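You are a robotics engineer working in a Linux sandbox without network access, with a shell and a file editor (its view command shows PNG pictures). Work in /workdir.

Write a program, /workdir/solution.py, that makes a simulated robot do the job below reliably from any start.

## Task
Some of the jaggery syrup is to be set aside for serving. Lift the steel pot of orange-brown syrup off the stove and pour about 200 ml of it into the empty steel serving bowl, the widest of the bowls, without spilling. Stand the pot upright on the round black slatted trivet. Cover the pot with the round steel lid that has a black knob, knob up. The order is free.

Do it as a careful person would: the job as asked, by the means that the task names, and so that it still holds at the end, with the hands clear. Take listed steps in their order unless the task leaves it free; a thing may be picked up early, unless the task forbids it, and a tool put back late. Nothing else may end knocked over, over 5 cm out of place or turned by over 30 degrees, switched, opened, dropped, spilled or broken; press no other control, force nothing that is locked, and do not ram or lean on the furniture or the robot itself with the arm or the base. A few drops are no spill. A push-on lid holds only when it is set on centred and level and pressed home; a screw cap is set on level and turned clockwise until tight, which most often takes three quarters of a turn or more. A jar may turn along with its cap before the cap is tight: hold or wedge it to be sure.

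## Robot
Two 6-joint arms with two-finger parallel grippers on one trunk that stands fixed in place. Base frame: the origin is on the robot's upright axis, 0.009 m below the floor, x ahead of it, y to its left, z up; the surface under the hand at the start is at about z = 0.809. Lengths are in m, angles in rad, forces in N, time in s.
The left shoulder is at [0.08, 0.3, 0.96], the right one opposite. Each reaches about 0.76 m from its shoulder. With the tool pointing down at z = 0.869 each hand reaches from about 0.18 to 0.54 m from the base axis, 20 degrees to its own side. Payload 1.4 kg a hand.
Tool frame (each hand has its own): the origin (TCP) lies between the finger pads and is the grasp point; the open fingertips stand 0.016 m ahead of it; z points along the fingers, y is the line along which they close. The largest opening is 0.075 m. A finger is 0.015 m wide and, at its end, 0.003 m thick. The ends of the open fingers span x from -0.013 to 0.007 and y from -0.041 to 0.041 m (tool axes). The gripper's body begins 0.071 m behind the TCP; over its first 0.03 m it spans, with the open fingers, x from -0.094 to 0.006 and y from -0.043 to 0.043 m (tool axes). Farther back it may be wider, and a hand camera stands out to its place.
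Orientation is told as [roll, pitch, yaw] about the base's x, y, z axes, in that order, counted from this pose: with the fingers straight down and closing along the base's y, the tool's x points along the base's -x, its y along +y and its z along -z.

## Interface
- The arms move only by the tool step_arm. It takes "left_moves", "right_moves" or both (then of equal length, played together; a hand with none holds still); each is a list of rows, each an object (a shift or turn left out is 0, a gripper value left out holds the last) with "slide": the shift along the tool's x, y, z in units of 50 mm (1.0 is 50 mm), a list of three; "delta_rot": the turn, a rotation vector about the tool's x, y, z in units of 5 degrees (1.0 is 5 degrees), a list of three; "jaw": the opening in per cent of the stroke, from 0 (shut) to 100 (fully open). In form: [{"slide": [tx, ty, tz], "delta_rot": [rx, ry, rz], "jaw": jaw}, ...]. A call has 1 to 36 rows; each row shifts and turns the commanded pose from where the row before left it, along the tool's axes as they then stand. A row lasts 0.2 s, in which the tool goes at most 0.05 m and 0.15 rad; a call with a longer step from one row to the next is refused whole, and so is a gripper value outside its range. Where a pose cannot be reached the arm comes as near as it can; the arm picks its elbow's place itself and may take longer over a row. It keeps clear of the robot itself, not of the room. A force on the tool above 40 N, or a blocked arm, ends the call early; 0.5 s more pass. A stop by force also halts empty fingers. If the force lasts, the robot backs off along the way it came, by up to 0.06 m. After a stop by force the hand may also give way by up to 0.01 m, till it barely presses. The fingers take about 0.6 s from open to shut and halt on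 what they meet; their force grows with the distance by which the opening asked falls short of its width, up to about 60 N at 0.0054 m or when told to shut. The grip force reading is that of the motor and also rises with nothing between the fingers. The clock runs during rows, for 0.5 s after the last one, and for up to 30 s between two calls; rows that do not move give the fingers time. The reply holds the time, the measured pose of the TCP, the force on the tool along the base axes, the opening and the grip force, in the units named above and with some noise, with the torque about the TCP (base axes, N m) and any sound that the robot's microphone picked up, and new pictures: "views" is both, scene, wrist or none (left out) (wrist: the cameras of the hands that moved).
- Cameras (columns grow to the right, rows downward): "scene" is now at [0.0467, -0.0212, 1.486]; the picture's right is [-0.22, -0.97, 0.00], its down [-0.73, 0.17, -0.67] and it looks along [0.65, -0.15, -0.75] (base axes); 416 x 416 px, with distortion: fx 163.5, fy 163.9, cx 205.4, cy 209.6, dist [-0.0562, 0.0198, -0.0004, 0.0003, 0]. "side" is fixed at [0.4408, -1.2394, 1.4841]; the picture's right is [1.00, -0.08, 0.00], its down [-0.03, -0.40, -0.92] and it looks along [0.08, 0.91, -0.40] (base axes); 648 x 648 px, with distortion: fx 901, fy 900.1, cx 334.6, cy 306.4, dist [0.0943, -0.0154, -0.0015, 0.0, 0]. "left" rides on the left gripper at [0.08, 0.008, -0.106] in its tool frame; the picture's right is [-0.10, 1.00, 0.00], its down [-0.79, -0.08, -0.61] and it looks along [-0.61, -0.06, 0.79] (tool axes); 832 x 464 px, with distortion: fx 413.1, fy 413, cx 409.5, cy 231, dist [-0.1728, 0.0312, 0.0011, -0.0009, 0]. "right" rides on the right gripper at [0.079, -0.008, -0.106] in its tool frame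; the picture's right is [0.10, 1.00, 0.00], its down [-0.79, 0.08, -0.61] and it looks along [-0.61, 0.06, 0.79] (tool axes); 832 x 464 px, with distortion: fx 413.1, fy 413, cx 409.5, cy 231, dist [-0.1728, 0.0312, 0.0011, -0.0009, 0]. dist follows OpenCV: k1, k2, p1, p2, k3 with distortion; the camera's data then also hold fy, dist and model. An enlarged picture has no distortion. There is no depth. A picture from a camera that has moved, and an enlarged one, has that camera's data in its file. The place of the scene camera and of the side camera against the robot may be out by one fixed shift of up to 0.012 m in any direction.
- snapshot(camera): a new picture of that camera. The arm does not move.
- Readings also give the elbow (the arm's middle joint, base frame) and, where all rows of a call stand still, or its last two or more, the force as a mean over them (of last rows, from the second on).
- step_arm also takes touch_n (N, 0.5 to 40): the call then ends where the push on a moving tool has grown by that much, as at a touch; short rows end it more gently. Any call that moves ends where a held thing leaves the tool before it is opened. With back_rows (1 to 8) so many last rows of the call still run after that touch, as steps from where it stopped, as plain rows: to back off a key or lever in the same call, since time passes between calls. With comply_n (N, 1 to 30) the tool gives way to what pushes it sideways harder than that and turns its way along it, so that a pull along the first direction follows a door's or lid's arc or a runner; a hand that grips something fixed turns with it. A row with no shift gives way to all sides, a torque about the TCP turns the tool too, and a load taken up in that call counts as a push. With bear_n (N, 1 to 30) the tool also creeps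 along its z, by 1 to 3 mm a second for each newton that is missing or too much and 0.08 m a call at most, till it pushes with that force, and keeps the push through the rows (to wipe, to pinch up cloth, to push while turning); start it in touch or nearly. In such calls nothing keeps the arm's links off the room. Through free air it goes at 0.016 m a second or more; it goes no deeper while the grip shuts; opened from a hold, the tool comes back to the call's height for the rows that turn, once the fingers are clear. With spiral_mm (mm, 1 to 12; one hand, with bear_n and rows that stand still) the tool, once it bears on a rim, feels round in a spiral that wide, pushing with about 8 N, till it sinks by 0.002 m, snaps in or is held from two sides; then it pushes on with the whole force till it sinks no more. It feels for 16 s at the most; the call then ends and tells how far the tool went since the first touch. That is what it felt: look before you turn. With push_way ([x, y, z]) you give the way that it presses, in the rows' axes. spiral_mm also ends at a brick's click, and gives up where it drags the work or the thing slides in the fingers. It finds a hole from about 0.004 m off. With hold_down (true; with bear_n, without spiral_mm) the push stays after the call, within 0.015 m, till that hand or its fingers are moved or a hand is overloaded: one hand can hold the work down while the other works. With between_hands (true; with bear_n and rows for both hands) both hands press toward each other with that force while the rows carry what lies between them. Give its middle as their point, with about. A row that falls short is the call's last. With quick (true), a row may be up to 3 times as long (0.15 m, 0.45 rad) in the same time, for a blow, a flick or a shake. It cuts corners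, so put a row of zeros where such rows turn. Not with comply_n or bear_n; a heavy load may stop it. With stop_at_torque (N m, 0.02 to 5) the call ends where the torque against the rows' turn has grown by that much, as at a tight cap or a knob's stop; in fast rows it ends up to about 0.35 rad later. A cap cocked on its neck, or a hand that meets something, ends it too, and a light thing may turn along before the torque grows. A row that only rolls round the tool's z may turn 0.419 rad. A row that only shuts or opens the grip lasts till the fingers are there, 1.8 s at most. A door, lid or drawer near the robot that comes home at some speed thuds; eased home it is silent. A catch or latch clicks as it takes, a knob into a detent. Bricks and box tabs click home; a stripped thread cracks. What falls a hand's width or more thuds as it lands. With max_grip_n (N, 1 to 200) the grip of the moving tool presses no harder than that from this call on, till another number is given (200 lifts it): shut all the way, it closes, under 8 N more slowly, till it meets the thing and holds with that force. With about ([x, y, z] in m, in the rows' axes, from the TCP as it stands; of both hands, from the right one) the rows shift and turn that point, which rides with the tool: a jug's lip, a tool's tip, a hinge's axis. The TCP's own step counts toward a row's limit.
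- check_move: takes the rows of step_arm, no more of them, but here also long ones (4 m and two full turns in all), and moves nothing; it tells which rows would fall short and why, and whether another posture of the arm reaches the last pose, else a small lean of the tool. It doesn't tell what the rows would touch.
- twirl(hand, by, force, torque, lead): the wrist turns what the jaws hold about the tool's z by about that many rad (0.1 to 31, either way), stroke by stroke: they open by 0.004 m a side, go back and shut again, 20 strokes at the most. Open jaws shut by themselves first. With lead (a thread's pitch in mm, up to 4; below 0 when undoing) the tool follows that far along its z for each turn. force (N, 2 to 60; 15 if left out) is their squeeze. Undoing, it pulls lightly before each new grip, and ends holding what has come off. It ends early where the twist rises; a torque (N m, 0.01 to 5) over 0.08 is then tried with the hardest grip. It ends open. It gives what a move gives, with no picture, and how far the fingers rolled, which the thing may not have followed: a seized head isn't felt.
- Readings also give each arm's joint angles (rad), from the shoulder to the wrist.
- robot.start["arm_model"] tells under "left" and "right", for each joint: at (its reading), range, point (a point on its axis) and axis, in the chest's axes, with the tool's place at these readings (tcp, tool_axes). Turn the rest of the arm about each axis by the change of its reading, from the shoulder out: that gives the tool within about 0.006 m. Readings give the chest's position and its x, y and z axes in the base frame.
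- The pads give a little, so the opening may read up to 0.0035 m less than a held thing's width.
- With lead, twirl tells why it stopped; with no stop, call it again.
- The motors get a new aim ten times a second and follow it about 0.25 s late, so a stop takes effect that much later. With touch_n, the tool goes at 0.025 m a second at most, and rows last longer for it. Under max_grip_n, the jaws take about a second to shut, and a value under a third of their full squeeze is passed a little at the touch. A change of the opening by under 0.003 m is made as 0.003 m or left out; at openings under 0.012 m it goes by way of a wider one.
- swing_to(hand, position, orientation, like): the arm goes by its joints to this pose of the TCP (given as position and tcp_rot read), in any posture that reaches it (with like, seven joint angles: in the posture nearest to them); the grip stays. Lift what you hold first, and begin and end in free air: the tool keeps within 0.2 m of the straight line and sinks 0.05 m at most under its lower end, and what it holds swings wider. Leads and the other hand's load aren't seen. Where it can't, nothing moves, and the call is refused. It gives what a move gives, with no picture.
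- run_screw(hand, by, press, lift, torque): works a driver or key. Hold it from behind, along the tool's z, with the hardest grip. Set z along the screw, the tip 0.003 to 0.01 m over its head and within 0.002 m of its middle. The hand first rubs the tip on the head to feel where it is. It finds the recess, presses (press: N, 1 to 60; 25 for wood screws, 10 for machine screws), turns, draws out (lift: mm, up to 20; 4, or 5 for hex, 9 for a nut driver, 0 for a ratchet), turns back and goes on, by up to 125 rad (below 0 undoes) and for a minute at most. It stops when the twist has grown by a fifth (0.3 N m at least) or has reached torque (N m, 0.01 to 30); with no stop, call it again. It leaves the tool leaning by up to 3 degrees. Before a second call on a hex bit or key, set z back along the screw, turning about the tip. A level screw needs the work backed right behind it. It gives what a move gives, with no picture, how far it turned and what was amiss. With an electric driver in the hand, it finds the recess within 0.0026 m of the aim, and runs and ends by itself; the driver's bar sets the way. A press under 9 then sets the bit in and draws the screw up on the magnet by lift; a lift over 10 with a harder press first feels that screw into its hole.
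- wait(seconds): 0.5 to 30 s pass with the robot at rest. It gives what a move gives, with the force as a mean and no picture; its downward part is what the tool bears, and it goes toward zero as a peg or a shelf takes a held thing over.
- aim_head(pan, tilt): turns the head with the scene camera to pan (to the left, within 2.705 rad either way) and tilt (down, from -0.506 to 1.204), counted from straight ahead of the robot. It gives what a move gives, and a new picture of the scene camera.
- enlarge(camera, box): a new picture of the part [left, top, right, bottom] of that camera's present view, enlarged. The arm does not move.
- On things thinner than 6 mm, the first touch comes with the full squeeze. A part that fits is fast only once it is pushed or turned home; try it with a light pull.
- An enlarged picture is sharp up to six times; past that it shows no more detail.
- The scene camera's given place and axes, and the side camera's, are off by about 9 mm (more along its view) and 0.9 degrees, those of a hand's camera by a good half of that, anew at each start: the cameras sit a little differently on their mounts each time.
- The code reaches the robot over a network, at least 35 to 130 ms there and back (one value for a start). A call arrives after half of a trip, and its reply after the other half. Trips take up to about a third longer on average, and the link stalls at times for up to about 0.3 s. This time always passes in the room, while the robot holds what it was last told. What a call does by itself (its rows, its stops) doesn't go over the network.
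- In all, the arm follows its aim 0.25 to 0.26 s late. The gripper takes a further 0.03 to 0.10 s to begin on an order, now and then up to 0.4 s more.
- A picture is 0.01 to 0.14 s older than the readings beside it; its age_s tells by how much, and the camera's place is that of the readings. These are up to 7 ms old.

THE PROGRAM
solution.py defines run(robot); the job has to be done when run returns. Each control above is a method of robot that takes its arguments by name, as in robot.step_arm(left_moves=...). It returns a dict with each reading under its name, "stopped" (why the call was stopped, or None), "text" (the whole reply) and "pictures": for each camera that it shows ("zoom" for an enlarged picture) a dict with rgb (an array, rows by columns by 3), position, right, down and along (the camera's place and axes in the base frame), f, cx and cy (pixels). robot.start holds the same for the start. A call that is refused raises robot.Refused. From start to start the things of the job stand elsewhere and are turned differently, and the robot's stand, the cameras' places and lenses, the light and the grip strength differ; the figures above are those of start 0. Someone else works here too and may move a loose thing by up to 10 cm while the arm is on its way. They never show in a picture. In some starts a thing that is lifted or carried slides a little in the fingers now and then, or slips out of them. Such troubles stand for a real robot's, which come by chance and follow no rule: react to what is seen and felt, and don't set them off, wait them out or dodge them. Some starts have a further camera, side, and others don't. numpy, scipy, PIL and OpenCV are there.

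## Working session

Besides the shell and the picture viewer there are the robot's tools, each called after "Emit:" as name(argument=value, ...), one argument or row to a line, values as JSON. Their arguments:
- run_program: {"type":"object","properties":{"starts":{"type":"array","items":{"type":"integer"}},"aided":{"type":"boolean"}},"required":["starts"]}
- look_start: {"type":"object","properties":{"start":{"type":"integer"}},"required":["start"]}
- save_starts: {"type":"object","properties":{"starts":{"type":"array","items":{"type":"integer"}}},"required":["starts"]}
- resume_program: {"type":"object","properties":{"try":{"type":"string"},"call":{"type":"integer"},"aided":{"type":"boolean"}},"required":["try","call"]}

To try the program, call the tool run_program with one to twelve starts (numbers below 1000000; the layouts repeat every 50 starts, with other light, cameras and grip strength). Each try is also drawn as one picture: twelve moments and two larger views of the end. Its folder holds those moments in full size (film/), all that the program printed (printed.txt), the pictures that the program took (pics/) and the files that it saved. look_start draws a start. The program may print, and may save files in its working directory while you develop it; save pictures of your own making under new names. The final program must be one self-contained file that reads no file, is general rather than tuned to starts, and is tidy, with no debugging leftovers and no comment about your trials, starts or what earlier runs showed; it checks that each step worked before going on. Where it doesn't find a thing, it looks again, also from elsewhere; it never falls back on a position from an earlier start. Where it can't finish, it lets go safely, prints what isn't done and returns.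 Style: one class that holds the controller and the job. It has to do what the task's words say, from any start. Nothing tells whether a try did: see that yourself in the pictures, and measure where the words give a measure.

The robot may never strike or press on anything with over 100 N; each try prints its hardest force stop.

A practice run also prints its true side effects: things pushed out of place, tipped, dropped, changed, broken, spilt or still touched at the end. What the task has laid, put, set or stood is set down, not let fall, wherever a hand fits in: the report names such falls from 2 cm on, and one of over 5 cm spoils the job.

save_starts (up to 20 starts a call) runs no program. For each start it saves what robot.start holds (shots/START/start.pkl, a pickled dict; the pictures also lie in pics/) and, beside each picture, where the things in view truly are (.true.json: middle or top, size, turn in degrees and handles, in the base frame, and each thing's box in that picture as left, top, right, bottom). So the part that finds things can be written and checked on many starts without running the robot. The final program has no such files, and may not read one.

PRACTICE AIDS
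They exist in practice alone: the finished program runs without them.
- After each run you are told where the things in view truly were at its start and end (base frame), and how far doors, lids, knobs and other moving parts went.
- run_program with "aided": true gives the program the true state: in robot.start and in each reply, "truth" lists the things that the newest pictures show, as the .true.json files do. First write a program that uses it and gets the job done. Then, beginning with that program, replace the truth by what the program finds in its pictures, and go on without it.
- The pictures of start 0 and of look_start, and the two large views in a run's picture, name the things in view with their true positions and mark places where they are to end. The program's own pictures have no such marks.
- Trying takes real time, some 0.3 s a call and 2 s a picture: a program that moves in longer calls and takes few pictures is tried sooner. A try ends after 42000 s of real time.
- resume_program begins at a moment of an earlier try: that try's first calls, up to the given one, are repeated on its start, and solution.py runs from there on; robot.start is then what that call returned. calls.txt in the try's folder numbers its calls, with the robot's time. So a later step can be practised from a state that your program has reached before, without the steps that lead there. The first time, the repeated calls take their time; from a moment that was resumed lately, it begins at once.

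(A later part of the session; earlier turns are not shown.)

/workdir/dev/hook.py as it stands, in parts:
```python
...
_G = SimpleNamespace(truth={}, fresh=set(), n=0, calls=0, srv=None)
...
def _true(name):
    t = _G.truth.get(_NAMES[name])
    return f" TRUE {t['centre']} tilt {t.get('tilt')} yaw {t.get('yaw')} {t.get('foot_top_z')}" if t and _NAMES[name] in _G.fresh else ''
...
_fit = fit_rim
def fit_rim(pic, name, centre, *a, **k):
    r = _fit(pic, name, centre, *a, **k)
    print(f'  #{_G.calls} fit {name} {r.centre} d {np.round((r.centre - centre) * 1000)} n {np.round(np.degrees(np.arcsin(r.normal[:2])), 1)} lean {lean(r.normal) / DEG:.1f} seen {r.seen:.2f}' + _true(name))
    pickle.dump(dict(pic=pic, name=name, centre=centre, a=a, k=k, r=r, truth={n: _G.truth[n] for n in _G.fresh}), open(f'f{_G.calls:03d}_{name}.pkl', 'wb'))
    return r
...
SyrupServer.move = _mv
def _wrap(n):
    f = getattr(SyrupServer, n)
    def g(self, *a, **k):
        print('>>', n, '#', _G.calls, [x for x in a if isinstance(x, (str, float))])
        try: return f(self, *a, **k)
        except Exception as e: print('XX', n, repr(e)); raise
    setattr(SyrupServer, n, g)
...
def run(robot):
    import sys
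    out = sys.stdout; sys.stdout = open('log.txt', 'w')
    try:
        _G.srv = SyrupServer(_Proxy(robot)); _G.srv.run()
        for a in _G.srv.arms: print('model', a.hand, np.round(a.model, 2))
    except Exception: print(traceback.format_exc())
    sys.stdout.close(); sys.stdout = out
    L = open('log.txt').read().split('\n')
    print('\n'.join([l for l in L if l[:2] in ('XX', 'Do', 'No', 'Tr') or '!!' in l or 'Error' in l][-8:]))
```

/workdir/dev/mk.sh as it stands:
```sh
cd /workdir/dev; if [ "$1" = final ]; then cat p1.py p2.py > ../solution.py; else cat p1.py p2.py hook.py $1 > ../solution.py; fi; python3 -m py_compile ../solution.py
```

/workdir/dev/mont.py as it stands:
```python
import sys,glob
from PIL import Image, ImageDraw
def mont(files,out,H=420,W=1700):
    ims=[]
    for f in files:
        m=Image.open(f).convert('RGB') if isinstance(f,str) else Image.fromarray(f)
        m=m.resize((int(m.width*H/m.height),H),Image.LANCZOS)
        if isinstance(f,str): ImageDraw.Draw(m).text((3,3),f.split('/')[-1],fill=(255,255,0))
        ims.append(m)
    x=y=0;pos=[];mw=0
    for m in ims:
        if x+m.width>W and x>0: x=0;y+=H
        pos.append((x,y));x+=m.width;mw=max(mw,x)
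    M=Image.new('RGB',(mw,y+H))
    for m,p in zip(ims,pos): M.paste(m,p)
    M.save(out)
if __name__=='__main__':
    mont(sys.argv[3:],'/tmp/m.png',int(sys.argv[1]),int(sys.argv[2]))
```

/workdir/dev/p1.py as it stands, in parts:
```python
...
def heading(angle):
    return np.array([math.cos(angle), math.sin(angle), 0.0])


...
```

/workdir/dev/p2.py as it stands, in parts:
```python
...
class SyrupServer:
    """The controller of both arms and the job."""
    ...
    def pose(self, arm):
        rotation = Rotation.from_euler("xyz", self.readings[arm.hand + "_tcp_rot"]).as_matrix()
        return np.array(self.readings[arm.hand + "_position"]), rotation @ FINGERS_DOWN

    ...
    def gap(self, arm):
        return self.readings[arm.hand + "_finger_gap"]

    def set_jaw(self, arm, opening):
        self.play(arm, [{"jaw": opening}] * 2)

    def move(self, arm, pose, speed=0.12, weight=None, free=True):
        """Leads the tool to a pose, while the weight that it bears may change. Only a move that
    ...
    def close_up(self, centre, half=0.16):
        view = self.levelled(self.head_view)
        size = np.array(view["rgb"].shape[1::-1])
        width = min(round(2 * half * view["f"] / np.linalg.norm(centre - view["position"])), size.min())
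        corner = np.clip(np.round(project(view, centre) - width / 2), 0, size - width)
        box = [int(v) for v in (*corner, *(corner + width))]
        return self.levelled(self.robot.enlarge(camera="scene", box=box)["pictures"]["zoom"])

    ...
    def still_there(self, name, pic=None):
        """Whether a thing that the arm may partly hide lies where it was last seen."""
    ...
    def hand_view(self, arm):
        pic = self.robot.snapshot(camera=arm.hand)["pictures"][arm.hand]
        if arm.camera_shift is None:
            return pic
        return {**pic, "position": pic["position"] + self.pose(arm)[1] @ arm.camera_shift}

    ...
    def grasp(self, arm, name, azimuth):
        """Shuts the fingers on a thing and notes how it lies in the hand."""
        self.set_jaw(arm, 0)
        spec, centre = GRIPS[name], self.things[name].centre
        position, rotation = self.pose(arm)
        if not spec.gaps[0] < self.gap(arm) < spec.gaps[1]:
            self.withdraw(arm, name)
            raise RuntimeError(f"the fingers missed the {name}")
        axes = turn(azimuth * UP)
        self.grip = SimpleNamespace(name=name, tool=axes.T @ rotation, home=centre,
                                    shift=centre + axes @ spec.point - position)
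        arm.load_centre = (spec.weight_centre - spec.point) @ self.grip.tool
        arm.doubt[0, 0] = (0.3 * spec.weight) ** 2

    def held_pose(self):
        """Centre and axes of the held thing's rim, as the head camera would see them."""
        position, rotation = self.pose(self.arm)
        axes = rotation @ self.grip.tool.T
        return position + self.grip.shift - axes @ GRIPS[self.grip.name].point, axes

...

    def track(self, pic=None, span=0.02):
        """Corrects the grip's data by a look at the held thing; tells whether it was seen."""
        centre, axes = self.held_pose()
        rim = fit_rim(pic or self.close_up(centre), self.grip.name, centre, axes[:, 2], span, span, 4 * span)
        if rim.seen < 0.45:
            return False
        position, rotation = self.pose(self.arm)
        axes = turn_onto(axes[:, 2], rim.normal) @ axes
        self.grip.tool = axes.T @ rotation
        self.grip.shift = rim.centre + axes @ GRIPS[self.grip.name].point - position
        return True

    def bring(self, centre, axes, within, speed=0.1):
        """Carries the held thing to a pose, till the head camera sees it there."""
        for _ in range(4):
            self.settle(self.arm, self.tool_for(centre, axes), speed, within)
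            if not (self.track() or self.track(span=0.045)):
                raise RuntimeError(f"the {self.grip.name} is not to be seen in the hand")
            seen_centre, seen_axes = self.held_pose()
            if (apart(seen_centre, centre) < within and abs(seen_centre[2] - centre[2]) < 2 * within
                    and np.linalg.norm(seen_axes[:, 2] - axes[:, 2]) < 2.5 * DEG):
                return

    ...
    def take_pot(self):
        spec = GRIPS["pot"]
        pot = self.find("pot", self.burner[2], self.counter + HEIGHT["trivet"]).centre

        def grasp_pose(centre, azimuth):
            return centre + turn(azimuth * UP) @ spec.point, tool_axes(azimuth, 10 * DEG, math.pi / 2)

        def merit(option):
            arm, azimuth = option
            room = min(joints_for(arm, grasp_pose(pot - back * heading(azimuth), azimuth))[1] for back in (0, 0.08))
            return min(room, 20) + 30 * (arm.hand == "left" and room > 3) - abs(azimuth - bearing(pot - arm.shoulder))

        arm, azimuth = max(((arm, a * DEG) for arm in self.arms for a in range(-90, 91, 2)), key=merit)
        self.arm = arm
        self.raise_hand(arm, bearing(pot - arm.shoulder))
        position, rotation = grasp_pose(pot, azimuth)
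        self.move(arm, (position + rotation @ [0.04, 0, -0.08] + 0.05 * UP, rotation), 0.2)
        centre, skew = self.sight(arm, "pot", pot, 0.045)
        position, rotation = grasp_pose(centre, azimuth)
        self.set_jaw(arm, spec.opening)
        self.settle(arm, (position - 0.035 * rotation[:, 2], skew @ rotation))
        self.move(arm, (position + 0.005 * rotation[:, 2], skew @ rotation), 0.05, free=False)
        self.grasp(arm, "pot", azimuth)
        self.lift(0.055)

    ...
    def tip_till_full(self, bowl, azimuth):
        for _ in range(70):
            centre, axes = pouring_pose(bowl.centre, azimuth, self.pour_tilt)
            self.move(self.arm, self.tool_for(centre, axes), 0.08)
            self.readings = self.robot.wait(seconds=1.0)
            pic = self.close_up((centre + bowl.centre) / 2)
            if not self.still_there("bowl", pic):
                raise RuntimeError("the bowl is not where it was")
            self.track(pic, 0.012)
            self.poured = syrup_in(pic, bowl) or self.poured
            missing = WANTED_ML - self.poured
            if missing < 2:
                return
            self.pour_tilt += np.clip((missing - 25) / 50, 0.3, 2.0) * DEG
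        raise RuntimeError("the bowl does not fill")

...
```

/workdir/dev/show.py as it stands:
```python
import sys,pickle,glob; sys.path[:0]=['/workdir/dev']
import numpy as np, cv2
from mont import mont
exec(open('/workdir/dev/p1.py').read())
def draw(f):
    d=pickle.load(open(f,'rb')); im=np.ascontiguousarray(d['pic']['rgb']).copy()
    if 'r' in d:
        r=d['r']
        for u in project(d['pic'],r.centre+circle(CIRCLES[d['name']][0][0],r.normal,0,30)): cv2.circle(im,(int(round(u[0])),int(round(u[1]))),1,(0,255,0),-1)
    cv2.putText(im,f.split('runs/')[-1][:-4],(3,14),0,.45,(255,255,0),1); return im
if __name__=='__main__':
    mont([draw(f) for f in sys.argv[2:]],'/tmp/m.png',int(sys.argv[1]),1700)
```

View /tmp/m.png

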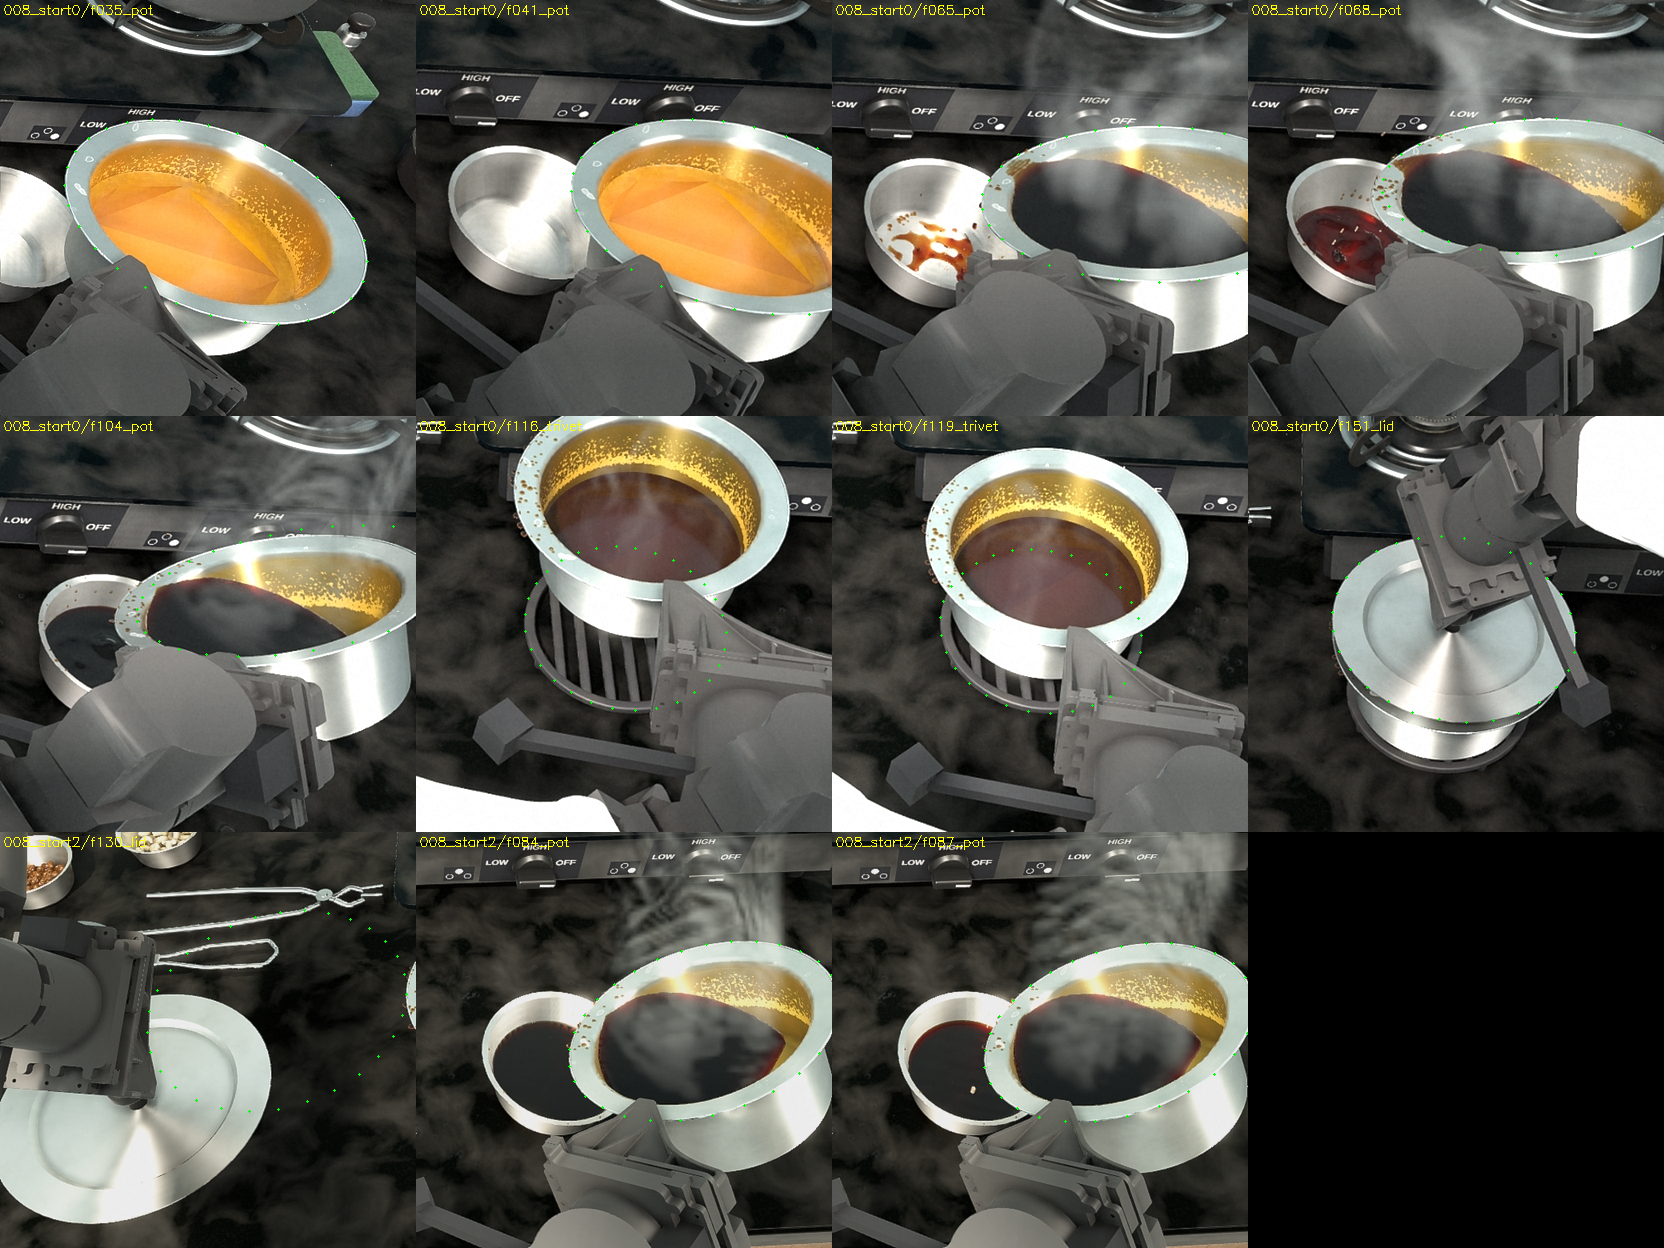

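```bash
cd /workdir/dev; python3 - <<'EOF'
s=open('p2.py').read()
s=s.replace('''        self.move(arm, (position + 0.005 * rotation[:, 2], skew @ rotation), 0.05, free=False)
''','''        self.move(arm, (position, skew @ rotation), 0.06, free=False)
        self.set_jaw(arm, 16)
        self.move(arm, (position + 0.01 * heading(azimuth), skew @ rotation), 0.04, free=False)
''')
old=s[s.index('    def track(self'):s.index('        position, rotation = self.pose(self.arm)\n        axes = turn_onto')]
s=s.replace(old,'''    def track(self, pic=None):
        """Corrects the grip's data by a look at the held thing; tells whether it was seen."""
        centre, axes = self.held_pose()
        pic = pic or self.close_up(centre)
        for span in (0.012, 0.045):
            rim = fit_rim(pic, self.grip.name, centre, axes[:, 2], span, 0.025, 0.1)
            if rim.seen > 0.5:
                break
        else:
            return False
''')
s=s.replace("if not (self.track() or self.track(span=0.045)):","if not self.track():")
s=s.replace("self.close_up((centre + bowl.centre) / 2)","self.close_up(0.6 * centre + 0.4 * bowl.centre, 0.18)")
s=s.replace('''        arm.load_centre = (spec''','''        if not self.still_there(name):
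            self.grip.shift = np.zeros(3)
            self.track()
        arm.load_centre = (spec''')
open('p2.py','w').write(s)
h=open('hook.py').read()
h=h.replace('''def _wrap(n):''','''def _probe(self, tag):
    arm = self.arm; p, R = self.pose(arm); c, A = self.held_pose()
    pic = self.hand_view(arm); r = _fit(pic, 'pot', c - self.grip.shift, A[:, 2], .03, .02, .1)
    pickle.dump(dict(pic=pic, name='pot', r=r), open(f'w{_G.calls:03d}_{tag}.pkl', 'wb'))
    print('PROBE', tag, np.round((r.centre - p) @ R * 1000), 'n', np.round(r.normal @ R, 2), f'seen {r.seen:.2f} gap', self.gap(arm), 'force', self.readings[arm.hand + '_grip_force'], _true('pot'))
_lift = SyrupServer.lift
def _lf(self, *a):
    if self.grip.name == 'pot': _probe(self, 'grasp')
    _lift(self, *a)
    if self.grip.name == 'pot': _probe(self, 'lift')
SyrupServer.lift = _lf
def _wrap(n):''')
h=h.replace("    L = open('log.txt').read().split('\\n')","    import re\n    T = re.sub(r'(?<=\\S) +', ' ', re.sub(r'\\.(?=[ \\]])', '', open('log.txt').read())).replace('[ ', '[').replace(' ]', ']'); open('log.txt', 'w').write(T); L = T.split('\\n')")
open('hook.py','w').write(h)
EOF
sh mk.sh
```

```text
(no output)
```

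Emit:
run_program(
  starts=[0,1,3,4,5,6,7,11],
  aided=true,
)

```text
start 0: the program ran to its end; ended at 77 s after 47 calls; force stops 0; side effects: syrup pot is still touched; picture: runs/009_start0/film.png
truly, at the start (base frame, m): steel pot middle [0.76, -0.116, 0.991], turned -92.0 degrees; steel serving bowl middle [0.498, -0.359, 0.836], turned -116.0 degrees; trivet middle [0.515, -0.116, 0.816], turned 2.0 degrees; steel pot lid middle [0.359, 0.172, 0.822], turned 180.0 degrees; rear burner knob middle [0.602, -0.334, 0.864], turned to 0.0 degrees (shut 0.0, open 170.0); wire strainer middle [0.619, 0.253, 0.833], turned -89.0 degrees; left burner knob middle [0.609, -0.17, 0.864], turned to 0.0 degrees (shut 0.0, open 170.0); right burner knob middle [0.595, -0.499, 0.864], turned to 0.0 degrees (shut 0.0, open 170.0); pot tongs middle [0.716, 0.153, 0.814], turned -84.0 degrees; tongs arm middle [0.735, 0.14, 0.816], turned to 9.0 degrees (shut 0.0, open 32.0); small steel bowl middle [0.772, 0.389, 0.828], turned -92.0 degrees; burner head middle [0.76, -0.116, 0.926], turned -92.0 degrees; pan support middle [0.762, -0.118, 0.933], turned -92.0 degrees; small steel bowl middle [0.822, 0.267, 0.828], turned -92.0 degrees; pan support middle [0.742, -0.565, 0.933], turned -92.0 degrees; steel plate middle [0.692, 0.623, 0.819], turned -92.0 degrees
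truly, at the end (base frame, m): steel pot middle [0.422, -0.415, 0.923], turned -107.0 degrees; steel serving bowl middle [0.498, -0.359, 0.836], turned -116.0 degrees; trivet middle [0.515, -0.116, 0.816], turned 2.0 degrees; steel pot lid middle [0.359, 0.172, 0.822], turned 180.0 degrees; rear burner knob middle [0.602, -0.334, 0.864], turned to 0.0 degrees (shut 0.0, open 170.0); right burner knob middle [0.595, -0.499, 0.864], turned to 0.0 degrees (shut 0.0, open 170.0); left burner knob middle [0.609, -0.17, 0.864], turned to 0.0 degrees (shut 0.0, open 170.0); burner head middle [0.742, -0.565, 0.926], turned -92.0 degrees; pan support middle [0.742, -0.565, 0.933], turned -92.0 degrees; pressure cooker middle [0.715, -0.623, 1.012], turned -114.0 degrees
truly, parts that move: rear burner knob turns from 0 (shut) to 170 (open) degrees: 0 at the start, 0 to 0 on the way, 0 at the end; left burner knob turns from 0 (shut) to 170 (open) degrees: 0 at the start, 0 to 0 on the way, 0 at the end; right burner knob turns from 0 (shut) to 170 (open) degrees: 0 at the start, 0 to 0 on the way, 0 at the end; tongs arm turns from 0 (shut) to 32 (open) degrees: 9 at the start, 9 to 9 on the way, 9 at the end
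XX pour TypeError('SyrupServer.track() takes from 1 to 2 positional arguments but 3 were given')
Traceback (most recent call last):
TypeError: SyrupServer.track() takes from 1 to 2 positional arguments but 3 were given

start 1: the program ran to its end; ended at 76 s after 47 calls; force stops 0; side effects: syrup pot is still touched; picture: runs/009_start1/film.png
truly, at the start (base frame, m): steel pot middle [0.759, -0.069, 0.987], turned -92.0 degrees; steel serving bowl middle [0.397, -0.246, 0.832], turned 14.0 degrees; trivet middle [0.512, -0.059, 0.813], turned 75.0 degrees; steel pot lid middle [0.403, 0.19, 0.818], turned 20.0 degrees; rear burner knob middle [0.602, -0.288, 0.86], turned to 0.0 degrees (shut 0.0, open 170.0); wire strainer middle [0.617, 0.299, 0.829], turned -89.0 degrees; left burner knob middle [0.608, -0.123, 0.86], turned to 0.0 degrees (shut 0.0, open 170.0); pot tongs middle [0.714, 0.2, 0.81], turned -84.0 degrees; tongs arm middle [0.733, 0.187, 0.812], turned to 9.0 degrees (shut 0.0, open 32.0); small steel bowl middle [0.769, 0.436, 0.824], turned -92.0 degrees; pan support middle [0.742, -0.519, 0.929], turned -92.0 degrees; small steel bowl middle [0.82, 0.314, 0.824], turned -92.0 degrees; burner head middle [0.759, -0.069, 0.923], turned -92.0 degrees; pan support middle [0.761, -0.071, 0.929], turned -92.0 degrees; pressure cooker middle [0.716, -0.576, 1.008], turned -114.0 degrees
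truly, at the end (base frame, m): steel pot middle [0.321, -0.307, 0.916], turned -116.0 degrees; steel serving bowl middle [0.397, -0.246, 0.832], turned 14.0 degrees; trivet middle [0.512, -0.059, 0.813], turned 75.0 degrees; steel pot lid middle [0.403, 0.19, 0.818], turned 20.0 degrees; rear burner knob middle [0.602, -0.288, 0.86], turned to 0.0 degrees (shut 0.0, open 170.0); left burner knob middle [0.608, -0.123, 0.86], turned to 0.0 degrees (shut 0.0, open 170.0); right burner knob middle [0.595, -0.453, 0.86], turned to 0.0 degrees (shut 0.0, open 170.0)
truly, parts that move: rear burner knob turns from 0 (shut) to 170 (open) degrees: 0 at the start, 0 to 0 on the way, 0 at the end; left burner knob turns from 0 (shut) to 170 (open) degrees: 0 at the start, 0 to 0 on the way, 0 at the end; tongs arm turns from 0 (shut) to 32 (open) degrees: 9 at the start, 9 to 9 on the way, 9 at the end; right burner knob turns from 0 (shut) to 170 (open) degrees: 0 at the start, 0 to 0 on the way, 0 at the end
XX pour TypeError('SyrupServer.track() takes from 1 to 2 positional arguments but 3 were given')
Traceback (most recent call last):
TypeError: SyrupServer.track() takes from 1 to 2 positional arguments but 3 were given

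start 3: the program ran to its end; ended at 75 s after 45 calls; force stops 0; side effects: syrup pot is still touched; picture: runs/009_start3/film.png
truly, at the start (base frame, m): steel pot middle [0.763, 0.018, 0.975], turned -88.0 degrees; steel serving bowl middle [0.417, -0.213, 0.821], turned 150.0 degrees; trivet middle [0.403, -0.019, 0.801], turned 170.0 degrees; steel pot lid middle [0.368, 0.26, 0.807], turned -152.0 degrees; rear burner knob middle [0.62, -0.211, 0.848], turned to 0.0 degrees (shut 0.0, open 170.0); wire strainer middle [0.597, 0.376, 0.818], turned -85.0 degrees; right burner knob middle [0.625, -0.376, 0.848], turned to 0.0 degrees (shut 0.0, open 170.0); pot tongs middle [0.7, 0.283, 0.799], turned -80.0 degrees; left burner knob middle [0.615, -0.046, 0.848], turned to 0.0 degrees (shut 0.0, open 170.0); tongs arm middle [0.72, 0.272, 0.801], turned to 9.0 degrees (shut 0.0, open 32.0); pan support middle [0.776, -0.432, 0.918], turned -88.0 degrees; small steel bowl middle [0.74, 0.523, 0.813], turned -88.0 degrees; pressure cooker middle [0.753, -0.491, 0.996], turned -110.0 degrees; small steel bowl middle [0.798, 0.404, 0.813], turned -88.0 degrees
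truly, at the end (base frame, m): steel pot middle [0.349, -0.282, 0.911], turned -114.0 degrees; steel serving bowl middle [0.417, -0.213, 0.821], turned 150.0 degrees; trivet middle [0.403, -0.019, 0.801], turned 170.0 degrees; steel pot lid middle [0.368, 0.26, 0.807], turned -152.0 degrees; rear burner knob middle [0.62, -0.211, 0.848], turned to 0.0 degrees (shut 0.0, open 170.0); right burner knob middle [0.625, -0.376, 0.848], turned to 0.0 degrees (shut 0.0, open 170.0); left burner knob middle [0.615, -0.046, 0.848], turned to 0.0 degrees (shut 0.0, open 170.0)
truly, parts that move: rear burner knob turns from 0 (shut) to 170 (open) degrees: 0 at the start, 0 to 0 on the way, 0 at the end; right burner knob turns from 0 (shut) to 170 (open) degrees: 0 at the start, 0 to 0 on the way, 0 at the end; left burner knob turns from 0 (shut) to 170 (open) degrees: 0 at the start, 0 to 0 on the way, 0 at the end; tongs arm turns from 0 (shut) to 32 (open) degrees: 9 at the start, 9 to 9 on the way, 9 at the end
XX pour TypeError('SyrupServer.track() takes from 1 to 2 positional arguments but 3 were given')
Traceback (most recent call last):
TypeError: SyrupServer.track() takes from 1 to 2 positional arguments but 3 were given

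start 4: the program ran to its end; ended at 73 s after 45 calls; force stops 0; side effects: syrup pot is still touched; picture: runs/009_start4/film.png
truly, at the start (base frame, m): steel pot middle [0.768, -0.028, 0.973], turned -93.0 degrees; steel serving bowl middle [0.417, -0.25, 0.818], turned 74.0 degrees; trivet middle [0.409, 0.047, 0.798], turned 145.0 degrees; steel pot lid middle [0.439, 0.32, 0.804], turned -91.0 degrees; rear burner knob middle [0.608, -0.246, 0.846], turned to 0.0 degrees (shut 0.0, open 170.0); wire strainer middle [0.63, 0.341, 0.815], turned -90.0 degrees; left burner knob middle [0.616, -0.081, 0.846], turned to 0.0 degrees (shut 0.0, open 170.0); pot tongs middle [0.726, 0.241, 0.796], turned -85.0 degrees; tongs arm middle [0.745, 0.228, 0.798], turned to 9.0 degrees (shut 0.0, open 32.0); pressure cooker middle [0.719, -0.535, 0.993], turned -115.0 degrees; small steel bowl middle [0.784, 0.477, 0.81], turned -93.0 degrees
truly, at the end (base frame, m): steel pot middle [0.346, -0.316, 0.907], turned -115.0 degrees; steel serving bowl middle [0.417, -0.25, 0.818], turned 74.0 degrees; trivet middle [0.409, 0.047, 0.798], turned 145.0 degrees; steel pot lid middle [0.439, 0.32, 0.804], turned -91.0 degrees; rear burner knob middle [0.608, -0.246, 0.846], turned to 0.0 degrees (shut 0.0, open 170.0); right burner knob middle [0.6, -0.41, 0.846], turned to 0.0 degrees (shut 0.0, open 170.0); left burner knob middle [0.616, -0.081, 0.846], turned to 0.0 degrees (shut 0.0, open 170.0)
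truly, parts that move: rear burner knob turns from 0 (shut) to 170 (open) degrees: 0 at the start, 0 to 0 on the way, 0 at the end; left burner knob turns from 0 (shut) to 170 (open) degrees: 0 at the start, 0 to 0 on the way, 0 at the end; tongs arm turns from 0 (shut) to 32 (open) degrees: 9 at the start, 9 to 9 on the way, 9 at the end; right burner knob turns from 0 (shut) to 170 (open) degrees: 0 at the start, 0 to 0 on the way, 0 at the end
XX pour TypeError('SyrupServer.track() takes from 1 to 2 positional arguments but 3 were given')
Traceback (most recent call last):
TypeError: SyrupServer.track() takes from 1 to 2 positional arguments but 3 were given

start 5: the program ran to its end; ended at 72 s after 45 calls; force stops 0; side effects: syrup pot is still touched; picture: runs/009_start5/film.png
truly, at the start (base frame, m): steel pot middle [0.749, -0.043, 0.98], turned -92.0 degrees; steel serving bowl middle [0.499, -0.342, 0.825], turned 133.0 degrees; trivet middle [0.524, -0.025, 0.806], turned -112.0 degrees; steel pot lid middle [0.344, 0.211, 0.812], turned -10.0 degrees; rear burner knob middle [0.593, -0.264, 0.853], turned to 0.0 degrees (shut 0.0, open 170.0); wire strainer middle [0.603, 0.323, 0.822], turned -89.0 degrees; left burner knob middle [0.598, -0.099, 0.853], turned to 0.0 degrees (shut 0.0, open 170.0); pot tongs middle [0.701, 0.225, 0.804], turned -84.0 degrees; tongs arm middle [0.72, 0.212, 0.805], turned to 9.0 degrees (shut 0.0, open 32.0); pan support middle [0.736, -0.493, 0.922], turned -92.0 degrees; burner head middle [0.736, -0.493, 0.916], turned -92.0 degrees; pressure cooker middle [0.71, -0.551, 1.001], turned -114.0 degrees; small steel bowl middle [0.806, 0.34, 0.817], turned -92.0 degrees; burner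 head middle [0.749, -0.043, 0.916], turned -92.0 degrees; pan support middle [0.75, -0.046, 0.922], turned -92.0 degrees
truly, at the end (base frame, m): steel pot middle [0.422, -0.401, 0.912], turned -120.0 degrees; steel serving bowl middle [0.499, -0.342, 0.825], turned 133.0 degrees; trivet middle [0.524, -0.025, 0.806], turned -112.0 degrees; steel pot lid middle [0.344, 0.211, 0.812], turned -10.0 degrees; rear burner knob middle [0.593, -0.264, 0.853], turned to 0.0 degrees (shut 0.0, open 170.0); right burner knob middle [0.588, -0.429, 0.853], turned to 0.0 degrees (shut 0.0, open 170.0); left burner knob middle [0.598, -0.099, 0.853], turned to 0.0 degrees (shut 0.0, open 170.0); burner head middle [0.736, -0.493, 0.916], turned -92.0 degrees; pan support middle [0.736, -0.493, 0.922], turned -92.0 degrees; pressure cooker middle [0.71, -0.551, 1.001], turned -114.0 degrees
truly, parts that move: rear burner knob turns from 0 (shut) to 170 (open) degrees: 0 at the start, 0 to 0 on the way, 0 at the end; left burner knob turns from 0 (shut) to 170 (open) degrees: 0 at the start, 0 to 0 on the way, 0 at the end; tongs arm turns from 0 (shut) to 32 (open) degrees: 9 at the start, 9 to 9 on the way, 9 at the end; right burner knob turns from 0 (shut) to 170 (open) degrees: 0 at the start, 0 to 0 on the way, 0 at the end
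XX pour TypeError('SyrupServer.track() takes from 1 to 2 positional arguments but 3 were given')
Traceback (most recent call last):
TypeError: SyrupServer.track() takes from 1 to 2 positional arguments but 3 were given

start 6: the program ran to its end; ended at 73 s after 46 calls; force stops 0; side effects: syrup pot is still touched; picture: runs/009_start6/film.png
truly, at the start (base frame, m): steel pot middle [0.744, -0.043, 0.978], turned -89.0 degrees; steel serving bowl middle [0.408, -0.234, 0.823], turned -4.0 degrees; trivet middle [0.458, -0.063, 0.804], turned 1.0 degrees; steel pot lid middle [0.351, 0.178, 0.809], turned -40.0 degrees; rear burner knob middle [0.596, -0.269, 0.851], turned to 0.0 degrees (shut 0.0, open 170.0); wire strainer middle [0.584, 0.318, 0.82], turned -86.0 degrees; right burner knob middle [0.598, -0.434, 0.851], turned to 0.0 degrees (shut 0.0, open 170.0); left burner knob middle [0.595, -0.104, 0.851], turned to 0.0 degrees (shut 0.0, open 170.0); pot tongs middle [0.686, 0.223, 0.801], turned -81.0 degrees; tongs arm middle [0.705, 0.212, 0.803], turned to 9.0 degrees (shut 0.0, open 32.0); small steel bowl middle [0.73, 0.462, 0.815], turned -89.0 degrees; small steel bowl middle [0.786, 0.343, 0.815], turned -89.0 degrees; pan support middle [0.748, -0.493, 0.92], turned -89.0 degrees; pressure cooker middle [0.725, -0.552, 0.999], turned -111.0 degrees; burner head middle [0.744, -0.043, 0.914], turned -89.0 degrees; pan support middle [0.745, -0.045, 0.92], turned -89.0 degrees
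truly, at the end (base frame, m): steel pot middle [0.331, -0.298, 0.914], turned -112.0 degrees; steel serving bowl middle [0.408, -0.234, 0.823], turned -4.0 degrees; trivet middle [0.458, -0.063, 0.804], turned 1.0 degrees; steel pot lid middle [0.351, 0.178, 0.809], turned -40.0 degrees; rear burner knob middle [0.596, -0.269, 0.851], turned to 0.0 degrees (shut 0.0, open 170.0); left burner knob middle [0.595, -0.104, 0.851], turned to 0.0 degrees (shut 0.0, open 170.0); right burner knob middle [0.598, -0.434, 0.851], turned to 0.0 degrees (shut 0.0, open 170.0)
truly, parts that move: rear burner knob turns from 0 (shut) to 170 (open) degrees: 0 at the start, 0 to 0 on the way, 0 at the end; right burner knob turns from 0 (shut) to 170 (open) degrees: 0 at the start, 0 to 0 on the way, 0 at the end; left burner knob turns from 0 (shut) to 170 (open) degrees: 0 at the start, 0 to 0 on the way, 0 at the end; tongs arm turns from 0 (shut) to 32 (open) degrees: 9 at the start, 9 to 9 on the way, 9 at the end
XX pour TypeError('SyrupServer.track() takes from 1 to 2 positional arguments but 3 were given')
Traceback (most recent call last):
TypeError: SyrupServer.track() takes from 1 to 2 positional arguments but 3 were given

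start 7: the program ran to its end; ended at 74 s after 47 calls; force stops 0; side effects: syrup pot is still touched; picture: runs/009_start7/film.png
truly, at the start (base frame, m): steel pot middle [0.749, 0.021, 0.975], turned -86.0 degrees; steel serving bowl middle [0.506, -0.223, 0.82], turned 76.0 degrees; trivet middle [0.491, 0.004, 0.8], turned -86.0 degrees; steel pot lid middle [0.348, 0.174, 0.806], turned -175.0 degrees; wire strainer middle [0.569, 0.372, 0.817], turned -83.0 degrees; rear burner knob middle [0.616, -0.213, 0.848], turned to 0.0 degrees (shut 0.0, open 170.0); right burner knob middle [0.627, -0.378, 0.848], turned to 0.0 degrees (shut 0.0, open 170.0); pot tongs middle [0.676, 0.284, 0.798], turned -78.0 degrees; tongs arm middle [0.696, 0.273, 0.8], turned to 9.0 degrees (shut 0.0, open 32.0); left burner knob middle [0.604, -0.049, 0.848], turned to 0.0 degrees (shut 0.0, open 170.0); small steel bowl middle [0.706, 0.524, 0.812], turned -86.0 degrees; small steel bowl middle [0.769, 0.408, 0.812], turned -86.0 degrees; pan support middle [0.78, -0.428, 0.917], turned -86.0 degrees; pressure cooker middle [0.76, -0.488, 0.996], turned -108.0 degrees; burner head middle [0.749, 0.021, 0.91], turned -86.0 degrees; pan support middle [0.751, 0.019, 0.917], turned -86.0 degrees
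truly, at the end (base frame, m): steel pot middle [0.442, -0.296, 0.912], turned -109.0 degrees; steel serving bowl middle [0.506, -0.223, 0.82], turned 76.0 degrees; trivet middle [0.491, 0.004, 0.8], turned -86.0 degrees; steel pot lid middle [0.348, 0.174, 0.806], turned -175.0 degrees; rear burner knob middle [0.616, -0.213, 0.848], turned to 0.0 degrees (shut 0.0, open 170.0); right burner knob middle [0.627, -0.378, 0.848], turned to 0.0 degrees (shut 0.0, open 170.0); left burner knob middle [0.604, -0.049, 0.848], turned to 0.0 degrees (shut 0.0, open 170.0)
truly, parts that move: rear burner knob turns from 0 (shut) to 170 (open) degrees: 0 at the start, 0 to 0 on the way, 0 at the end; right burner knob turns from 0 (shut) to 170 (open) degrees: 0 at the start, 0 to 0 on the way, 0 at the end; tongs arm turns from 0 (shut) to 32 (open) degrees: 9 at the start, 9 to 9 on the way, 9 at the end; left burner knob turns from 0 (shut) to 170 (open) degrees: 0 at the start, 0 to 0 on the way, 0 at the end
XX pour TypeError('SyrupServer.track() takes from 1 to 2 positional arguments but 3 were given')
Traceback (most recent call last):
TypeError: SyrupServer.track() takes from 1 to 2 positional arguments but 3 were given

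start 11: the program ran to its end; ended at 81 s after 49 calls; force stops 0; side effects: syrup pot is still touched; picture: runs/009_start11/film.png
truly, at the start (base frame, m): steel pot middle [0.795, -0.116, 0.988], turned -96.0 degrees; steel serving bowl middle [0.412, -0.305, 0.833], turned 155.0 degrees; trivet middle [0.448, -0.096, 0.814], turned 180.0 degrees; steel pot lid middle [0.478, 0.149, 0.819], turned -80.0 degrees; rear burner knob middle [0.622, -0.323, 0.861], turned to 0.0 degrees (shut 0.0, open 170.0); right burner knob middle [0.604, -0.487, 0.861], turned to 0.0 degrees (shut 0.0, open 170.0); left burner knob middle [0.64, -0.159, 0.861], turned to 0.0 degrees (shut 0.0, open 170.0); wire strainer middle [0.68, 0.261, 0.83], turned -93.0 degrees; pot tongs middle [0.77, 0.155, 0.811], turned -88.0 degrees; tongs arm middle [0.787, 0.142, 0.813], turned to 9.0 degrees (shut 0.0, open 32.0); pan support middle [0.746, -0.563, 0.93], turned -96.0 degrees; burner head middle [0.795, -0.116, 0.924], turned -96.0 degrees; pan support middle [0.796, -0.118, 0.93], turned -96.0 degrees
truly, at the end (base frame, m): steel pot middle [0.337, -0.361, 0.919], turned -115.0 degrees; steel serving bowl middle [0.412, -0.305, 0.833], turned 155.0 degrees; trivet middle [0.448, -0.096, 0.814], turned 180.0 degrees; steel pot lid middle [0.478, 0.149, 0.819], turned -80.0 degrees; rear burner knob middle [0.622, -0.323, 0.861], turned to 0.0 degrees (shut 0.0, open 170.0); left burner knob middle [0.64, -0.159, 0.861], turned to 0.0 degrees (shut 0.0, open 170.0); right burner knob middle [0.604, -0.487, 0.861], turned to 0.0 degrees (shut 0.0, open 170.0)
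truly, parts that move: rear burner knob turns from 0 (shut) to 170 (open) degrees: 0 at the start, 0 to 0 on the way, 0 at the end; right burner knob turns from 0 (shut) to 170 (open) degrees: 0 at the start, 0 to 0 on the way, 0 at the end; left burner knob turns from 0 (shut) to 170 (open) degrees: 0 at the start, 0 to 0 on the way, 0 at the end; tongs arm turns from 0 (shut) to 32 (open) degrees: 9 at the start, 9 to 9 on the way, 9 at the end
XX pour TypeError('SyrupServer.track() takes from 1 to 2 positional arguments but 3 were given')
Traceback (most recent call last):
TypeError: SyrupServer.track() takes from 1 to 2 positional arguments but 3 were given
```

```bash
cd /workdir; sed -i 's/self.track(pic, 0.012)/self.track(pic)/' dev/p2.py; for s in 0 1 3 4 5 6 7 11; do echo "== $s"; grep -B1 -E "^>> grasp" runs/009_start$s/log.txt | head -1 | cut -c1-150; grep -E "PROBE" runs/009_start$s/log.txt | cut -c1-140; grep " mv " runs/009_start$s/log.txt | tail -3 | head -1 | grep -o "W .*"; done; python3 dev/show.py 236 runs/009_start{0,1,3,4,5,6,7,11}/w*_lift.pkl; which pyflakes pylint mypy; python3 -c "import pyflakes"
```

```text
== 0
    #26 mv l t42.8 to [0.696 -0.067 1.037] room 17 err [-0 3 2] dq [-0.1 -0.6 0.6 0.1 0.3 -0.2] s [1 1 -1 1 1 1] W 0.0 F [-13.3, 8.8, -0.3] gap 0.012
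PROBE grasp [-18 14 82] n [0.01 0.99 -0.14] seen 0.38 gap 0.0029 force 59.9 TRUE [0.765, -0.12, 0.992] tilt 1 yaw -92.0 [0.953, 1.03]
PROBE lift [-18 9 63] n [-0.02 1 -0.07] seen 0.23 gap 0.0029 force 60.1 TRUE [0.744, -0.1, 1.042] tilt 0 yaw -93.0 [1.004, 1.079]
W 8.4 F [-1.5, 4.3, -6.8] gap 0.0029
== 1
    #25 mv l t41.1 to [0.687 -0.025 1.027] room 28 err [0 2 -1] dq [-0.1 -0 -0.2 0.9 0.2 0.2] s [-1 1 -1 1 -1 -1] W 0.0 F [-8.0, 4.6, 0.4] gap 0.0119
PROBE grasp [-5 14 84] n [0.01 0.99 -0.15] seen 0.38 gap 0.0026 force 50.8 TRUE [0.768, -0.074, 0.988] tilt 1 yaw -94.0 [0.949, 1.026]
PROBE lift [-18 11 61] n [-0.1 0.99 -0.07] seen 0.23 gap 0.0026 force 50.8 TRUE [0.747, -0.063, 1.036] tilt 2 yaw -94.0 [0.996, 1.076]
W 8.6 F [0.6, -2.4, -6.1] gap 0.0026
== 3
    #24 mv l t41.0 to [0.696 0.043 1] room 25 err [-0 2 4] dq [-0 -0.4 -0 0.2 0.7 0.1] s [-1 1 -1 1 -1 0] W 0.0 F [-6.9, 3.5, 1.0] gap 0.0118
PROBE grasp [-3 15 87] n [-0.01 0.99 -0.16] seen 0.41 gap 0.003 force 50.1 TRUE [0.771, 0.015, 0.976] tilt 0 yaw -89.0 [0.938, 1.013]
PROBE lift [-3 13 86] n [-0.01 0.99 -0.14] seen 0.40 gap 0.003 force 49.9 TRUE [0.739, 0.026, 1.033] tilt 0 yaw -90.0 [0.995, 1.071]
W 8.6 F [0.0, 1.4, -4.2] gap 0.003
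== 4
    #24 mv l t39.2 to [0.706 0.005 0.996] room 24 err [-1 1 2] dq [0.1 -0.4 0.3 0.2 0.4 0.1] s [-1 1 -1 1 -1 0] W 0.0 F [-9.2, 3.9, -0.3] gap 0.0119
PROBE grasp [-4 14 85] n [-0 0.99 -0.15] seen 0.33 gap 0.0028 force 54.4 TRUE [0.775, -0.031, 0.973] tilt 1 yaw -94.0 [0.935, 1.012]
PROBE lift [1 12 87] n [-0.02 0.99 -0.12] seen 0.27 gap 0.0028 force 53.9 TRUE [0.745, -0.018, 1.027] tilt 0 yaw -94.0 [0.989, 1.065]
W 8.5 F [-1.8, 3.4, -5.2] gap 0.0028
== 5
    #24 mv l t39.4 to [0.671 -0.012 1.031] room 22 err [-1 4 -1] dq [-0.1 -0.4 0.6 0.2 0.8 -0.2] s [-1 1 -1 1 -1 -1] W 0.0 F [-7.5, 4.0, 0.4] gap 0.01
PROBE grasp [-6 14 82] n [0.02 0.99 -0.14] seen 0.40 gap 0.0026 force 58.2 TRUE [0.756, -0.047, 0.982] tilt 1 yaw -94.0 [0.942, 1.021]
PROBE lift [-6 12 82] n [0.01 0.99 -0.12] seen 0.39 gap 0.0029 force 57.9 TRUE [0.729, -0.034, 1.037] tilt 1 yaw -94.0 [0.998, 1.075]
W 8.4 F [0.8, -2.2, -5.8] gap 0.0029
== 6
    #25 mv l t40.6 to [0.673 -0.006 1.01] room 26 err [-2 -0 0] dq [0.1 -0.3 0.4 -0.1 0.1 0.3] s [-1 1 -1 1 -1 -1] W 0.0 F [-6.9, 4.1, 0.3] gap 0.0119
PROBE grasp [-0 14 87] n [-0.01 0.99 -0.15] seen 0.41 gap 0.0029 force 55.3 TRUE [0.751, -0.047, 0.979] tilt 1 yaw -90.0 [0.94, 1.018]
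PROBE lift [5 7 93] n [-0.05 1 -0.06] seen 0.22 gap 0.0032 force 54.5 TRUE [0.723, -0.03, 1.039] tilt 1 yaw -90.0 [1.0, 1.078]
W 8.6 F [0.3, -0.7, -5.3] gap 0.0032
== 7
    #25 mv l t40.8 to [0.674 0.047 1.013] room 24 err [-1 3 -0] dq [-0.1 -0.4 0.3 0.6 0.3 -0.1] s [-1 1 -1 1 -1 1] W 0.0 F [-8.4, 2.5, 0.9] gap 0.0121
PROBE grasp [-4 15 87] n [-0 0.99 -0.16] seen 0.41 gap 0.0029 force 55.0 TRUE [0.758, 0.018, 0.975] tilt 1 yaw -88.0 [0.937, 1.013]
PROBE lift [-4 13 89] n [-0.01 0.99 -0.14] seen 0.40 gap 0.0029 force 55.3 TRUE [0.733, 0.027, 1.033] tilt 1 yaw -88.0 [0.994, 1.071]
W 8.9 F [-0.5, -2.6, -4.2] gap 0.0033
== 11
    #24 mv l t39.4 to [0.738 -0.064 1.023] room -4 err [-2 2 -5] dq [0.1 -1.1 3.7 -2.8 0.5 -0.8] s [1 1 -1 -1 1 0] W 0.0 F [-1.7, 1.2, 4.7] gap 0.0124
PROBE grasp [-6 12 86] n [-0.03 0.99 -0.12] seen 0.28 gap 0.0028 force 54.1 TRUE [0.803, -0.124, 0.988] tilt 0 yaw -99.0 [0.951, 1.026]
PROBE lift [-16 11 80] n [-0 0.99 -0.11] seen 0.34 gap 0.0029 force 53.7 TRUE [0.78, -0.109, 1.046] tilt 0 yaw -100.0 [1.009, 1.084]
W 8.5 F [0.2, -2.5, -6.0] gap 0.0029which: no pyflakes in (/usr/local/sbin:/usr/local/bin:/usr/sbin:/usr/bin:/sbin:/bin)
which: no pylint in (/usr/local/sbin:/usr/local/bin:/usr/sbin:/usr/bin:/sbin:/bin)
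which: no mypy in (/usr/local/sbin:/usr/local/bin:/usr/sbin:/usr/bin:/sbin:/bin)
Traceback (most recent call last):
  File "<string>", line 1, in <module>
    import pyflakes
ModuleNotFoundError: No module named 'pyflakes'
```

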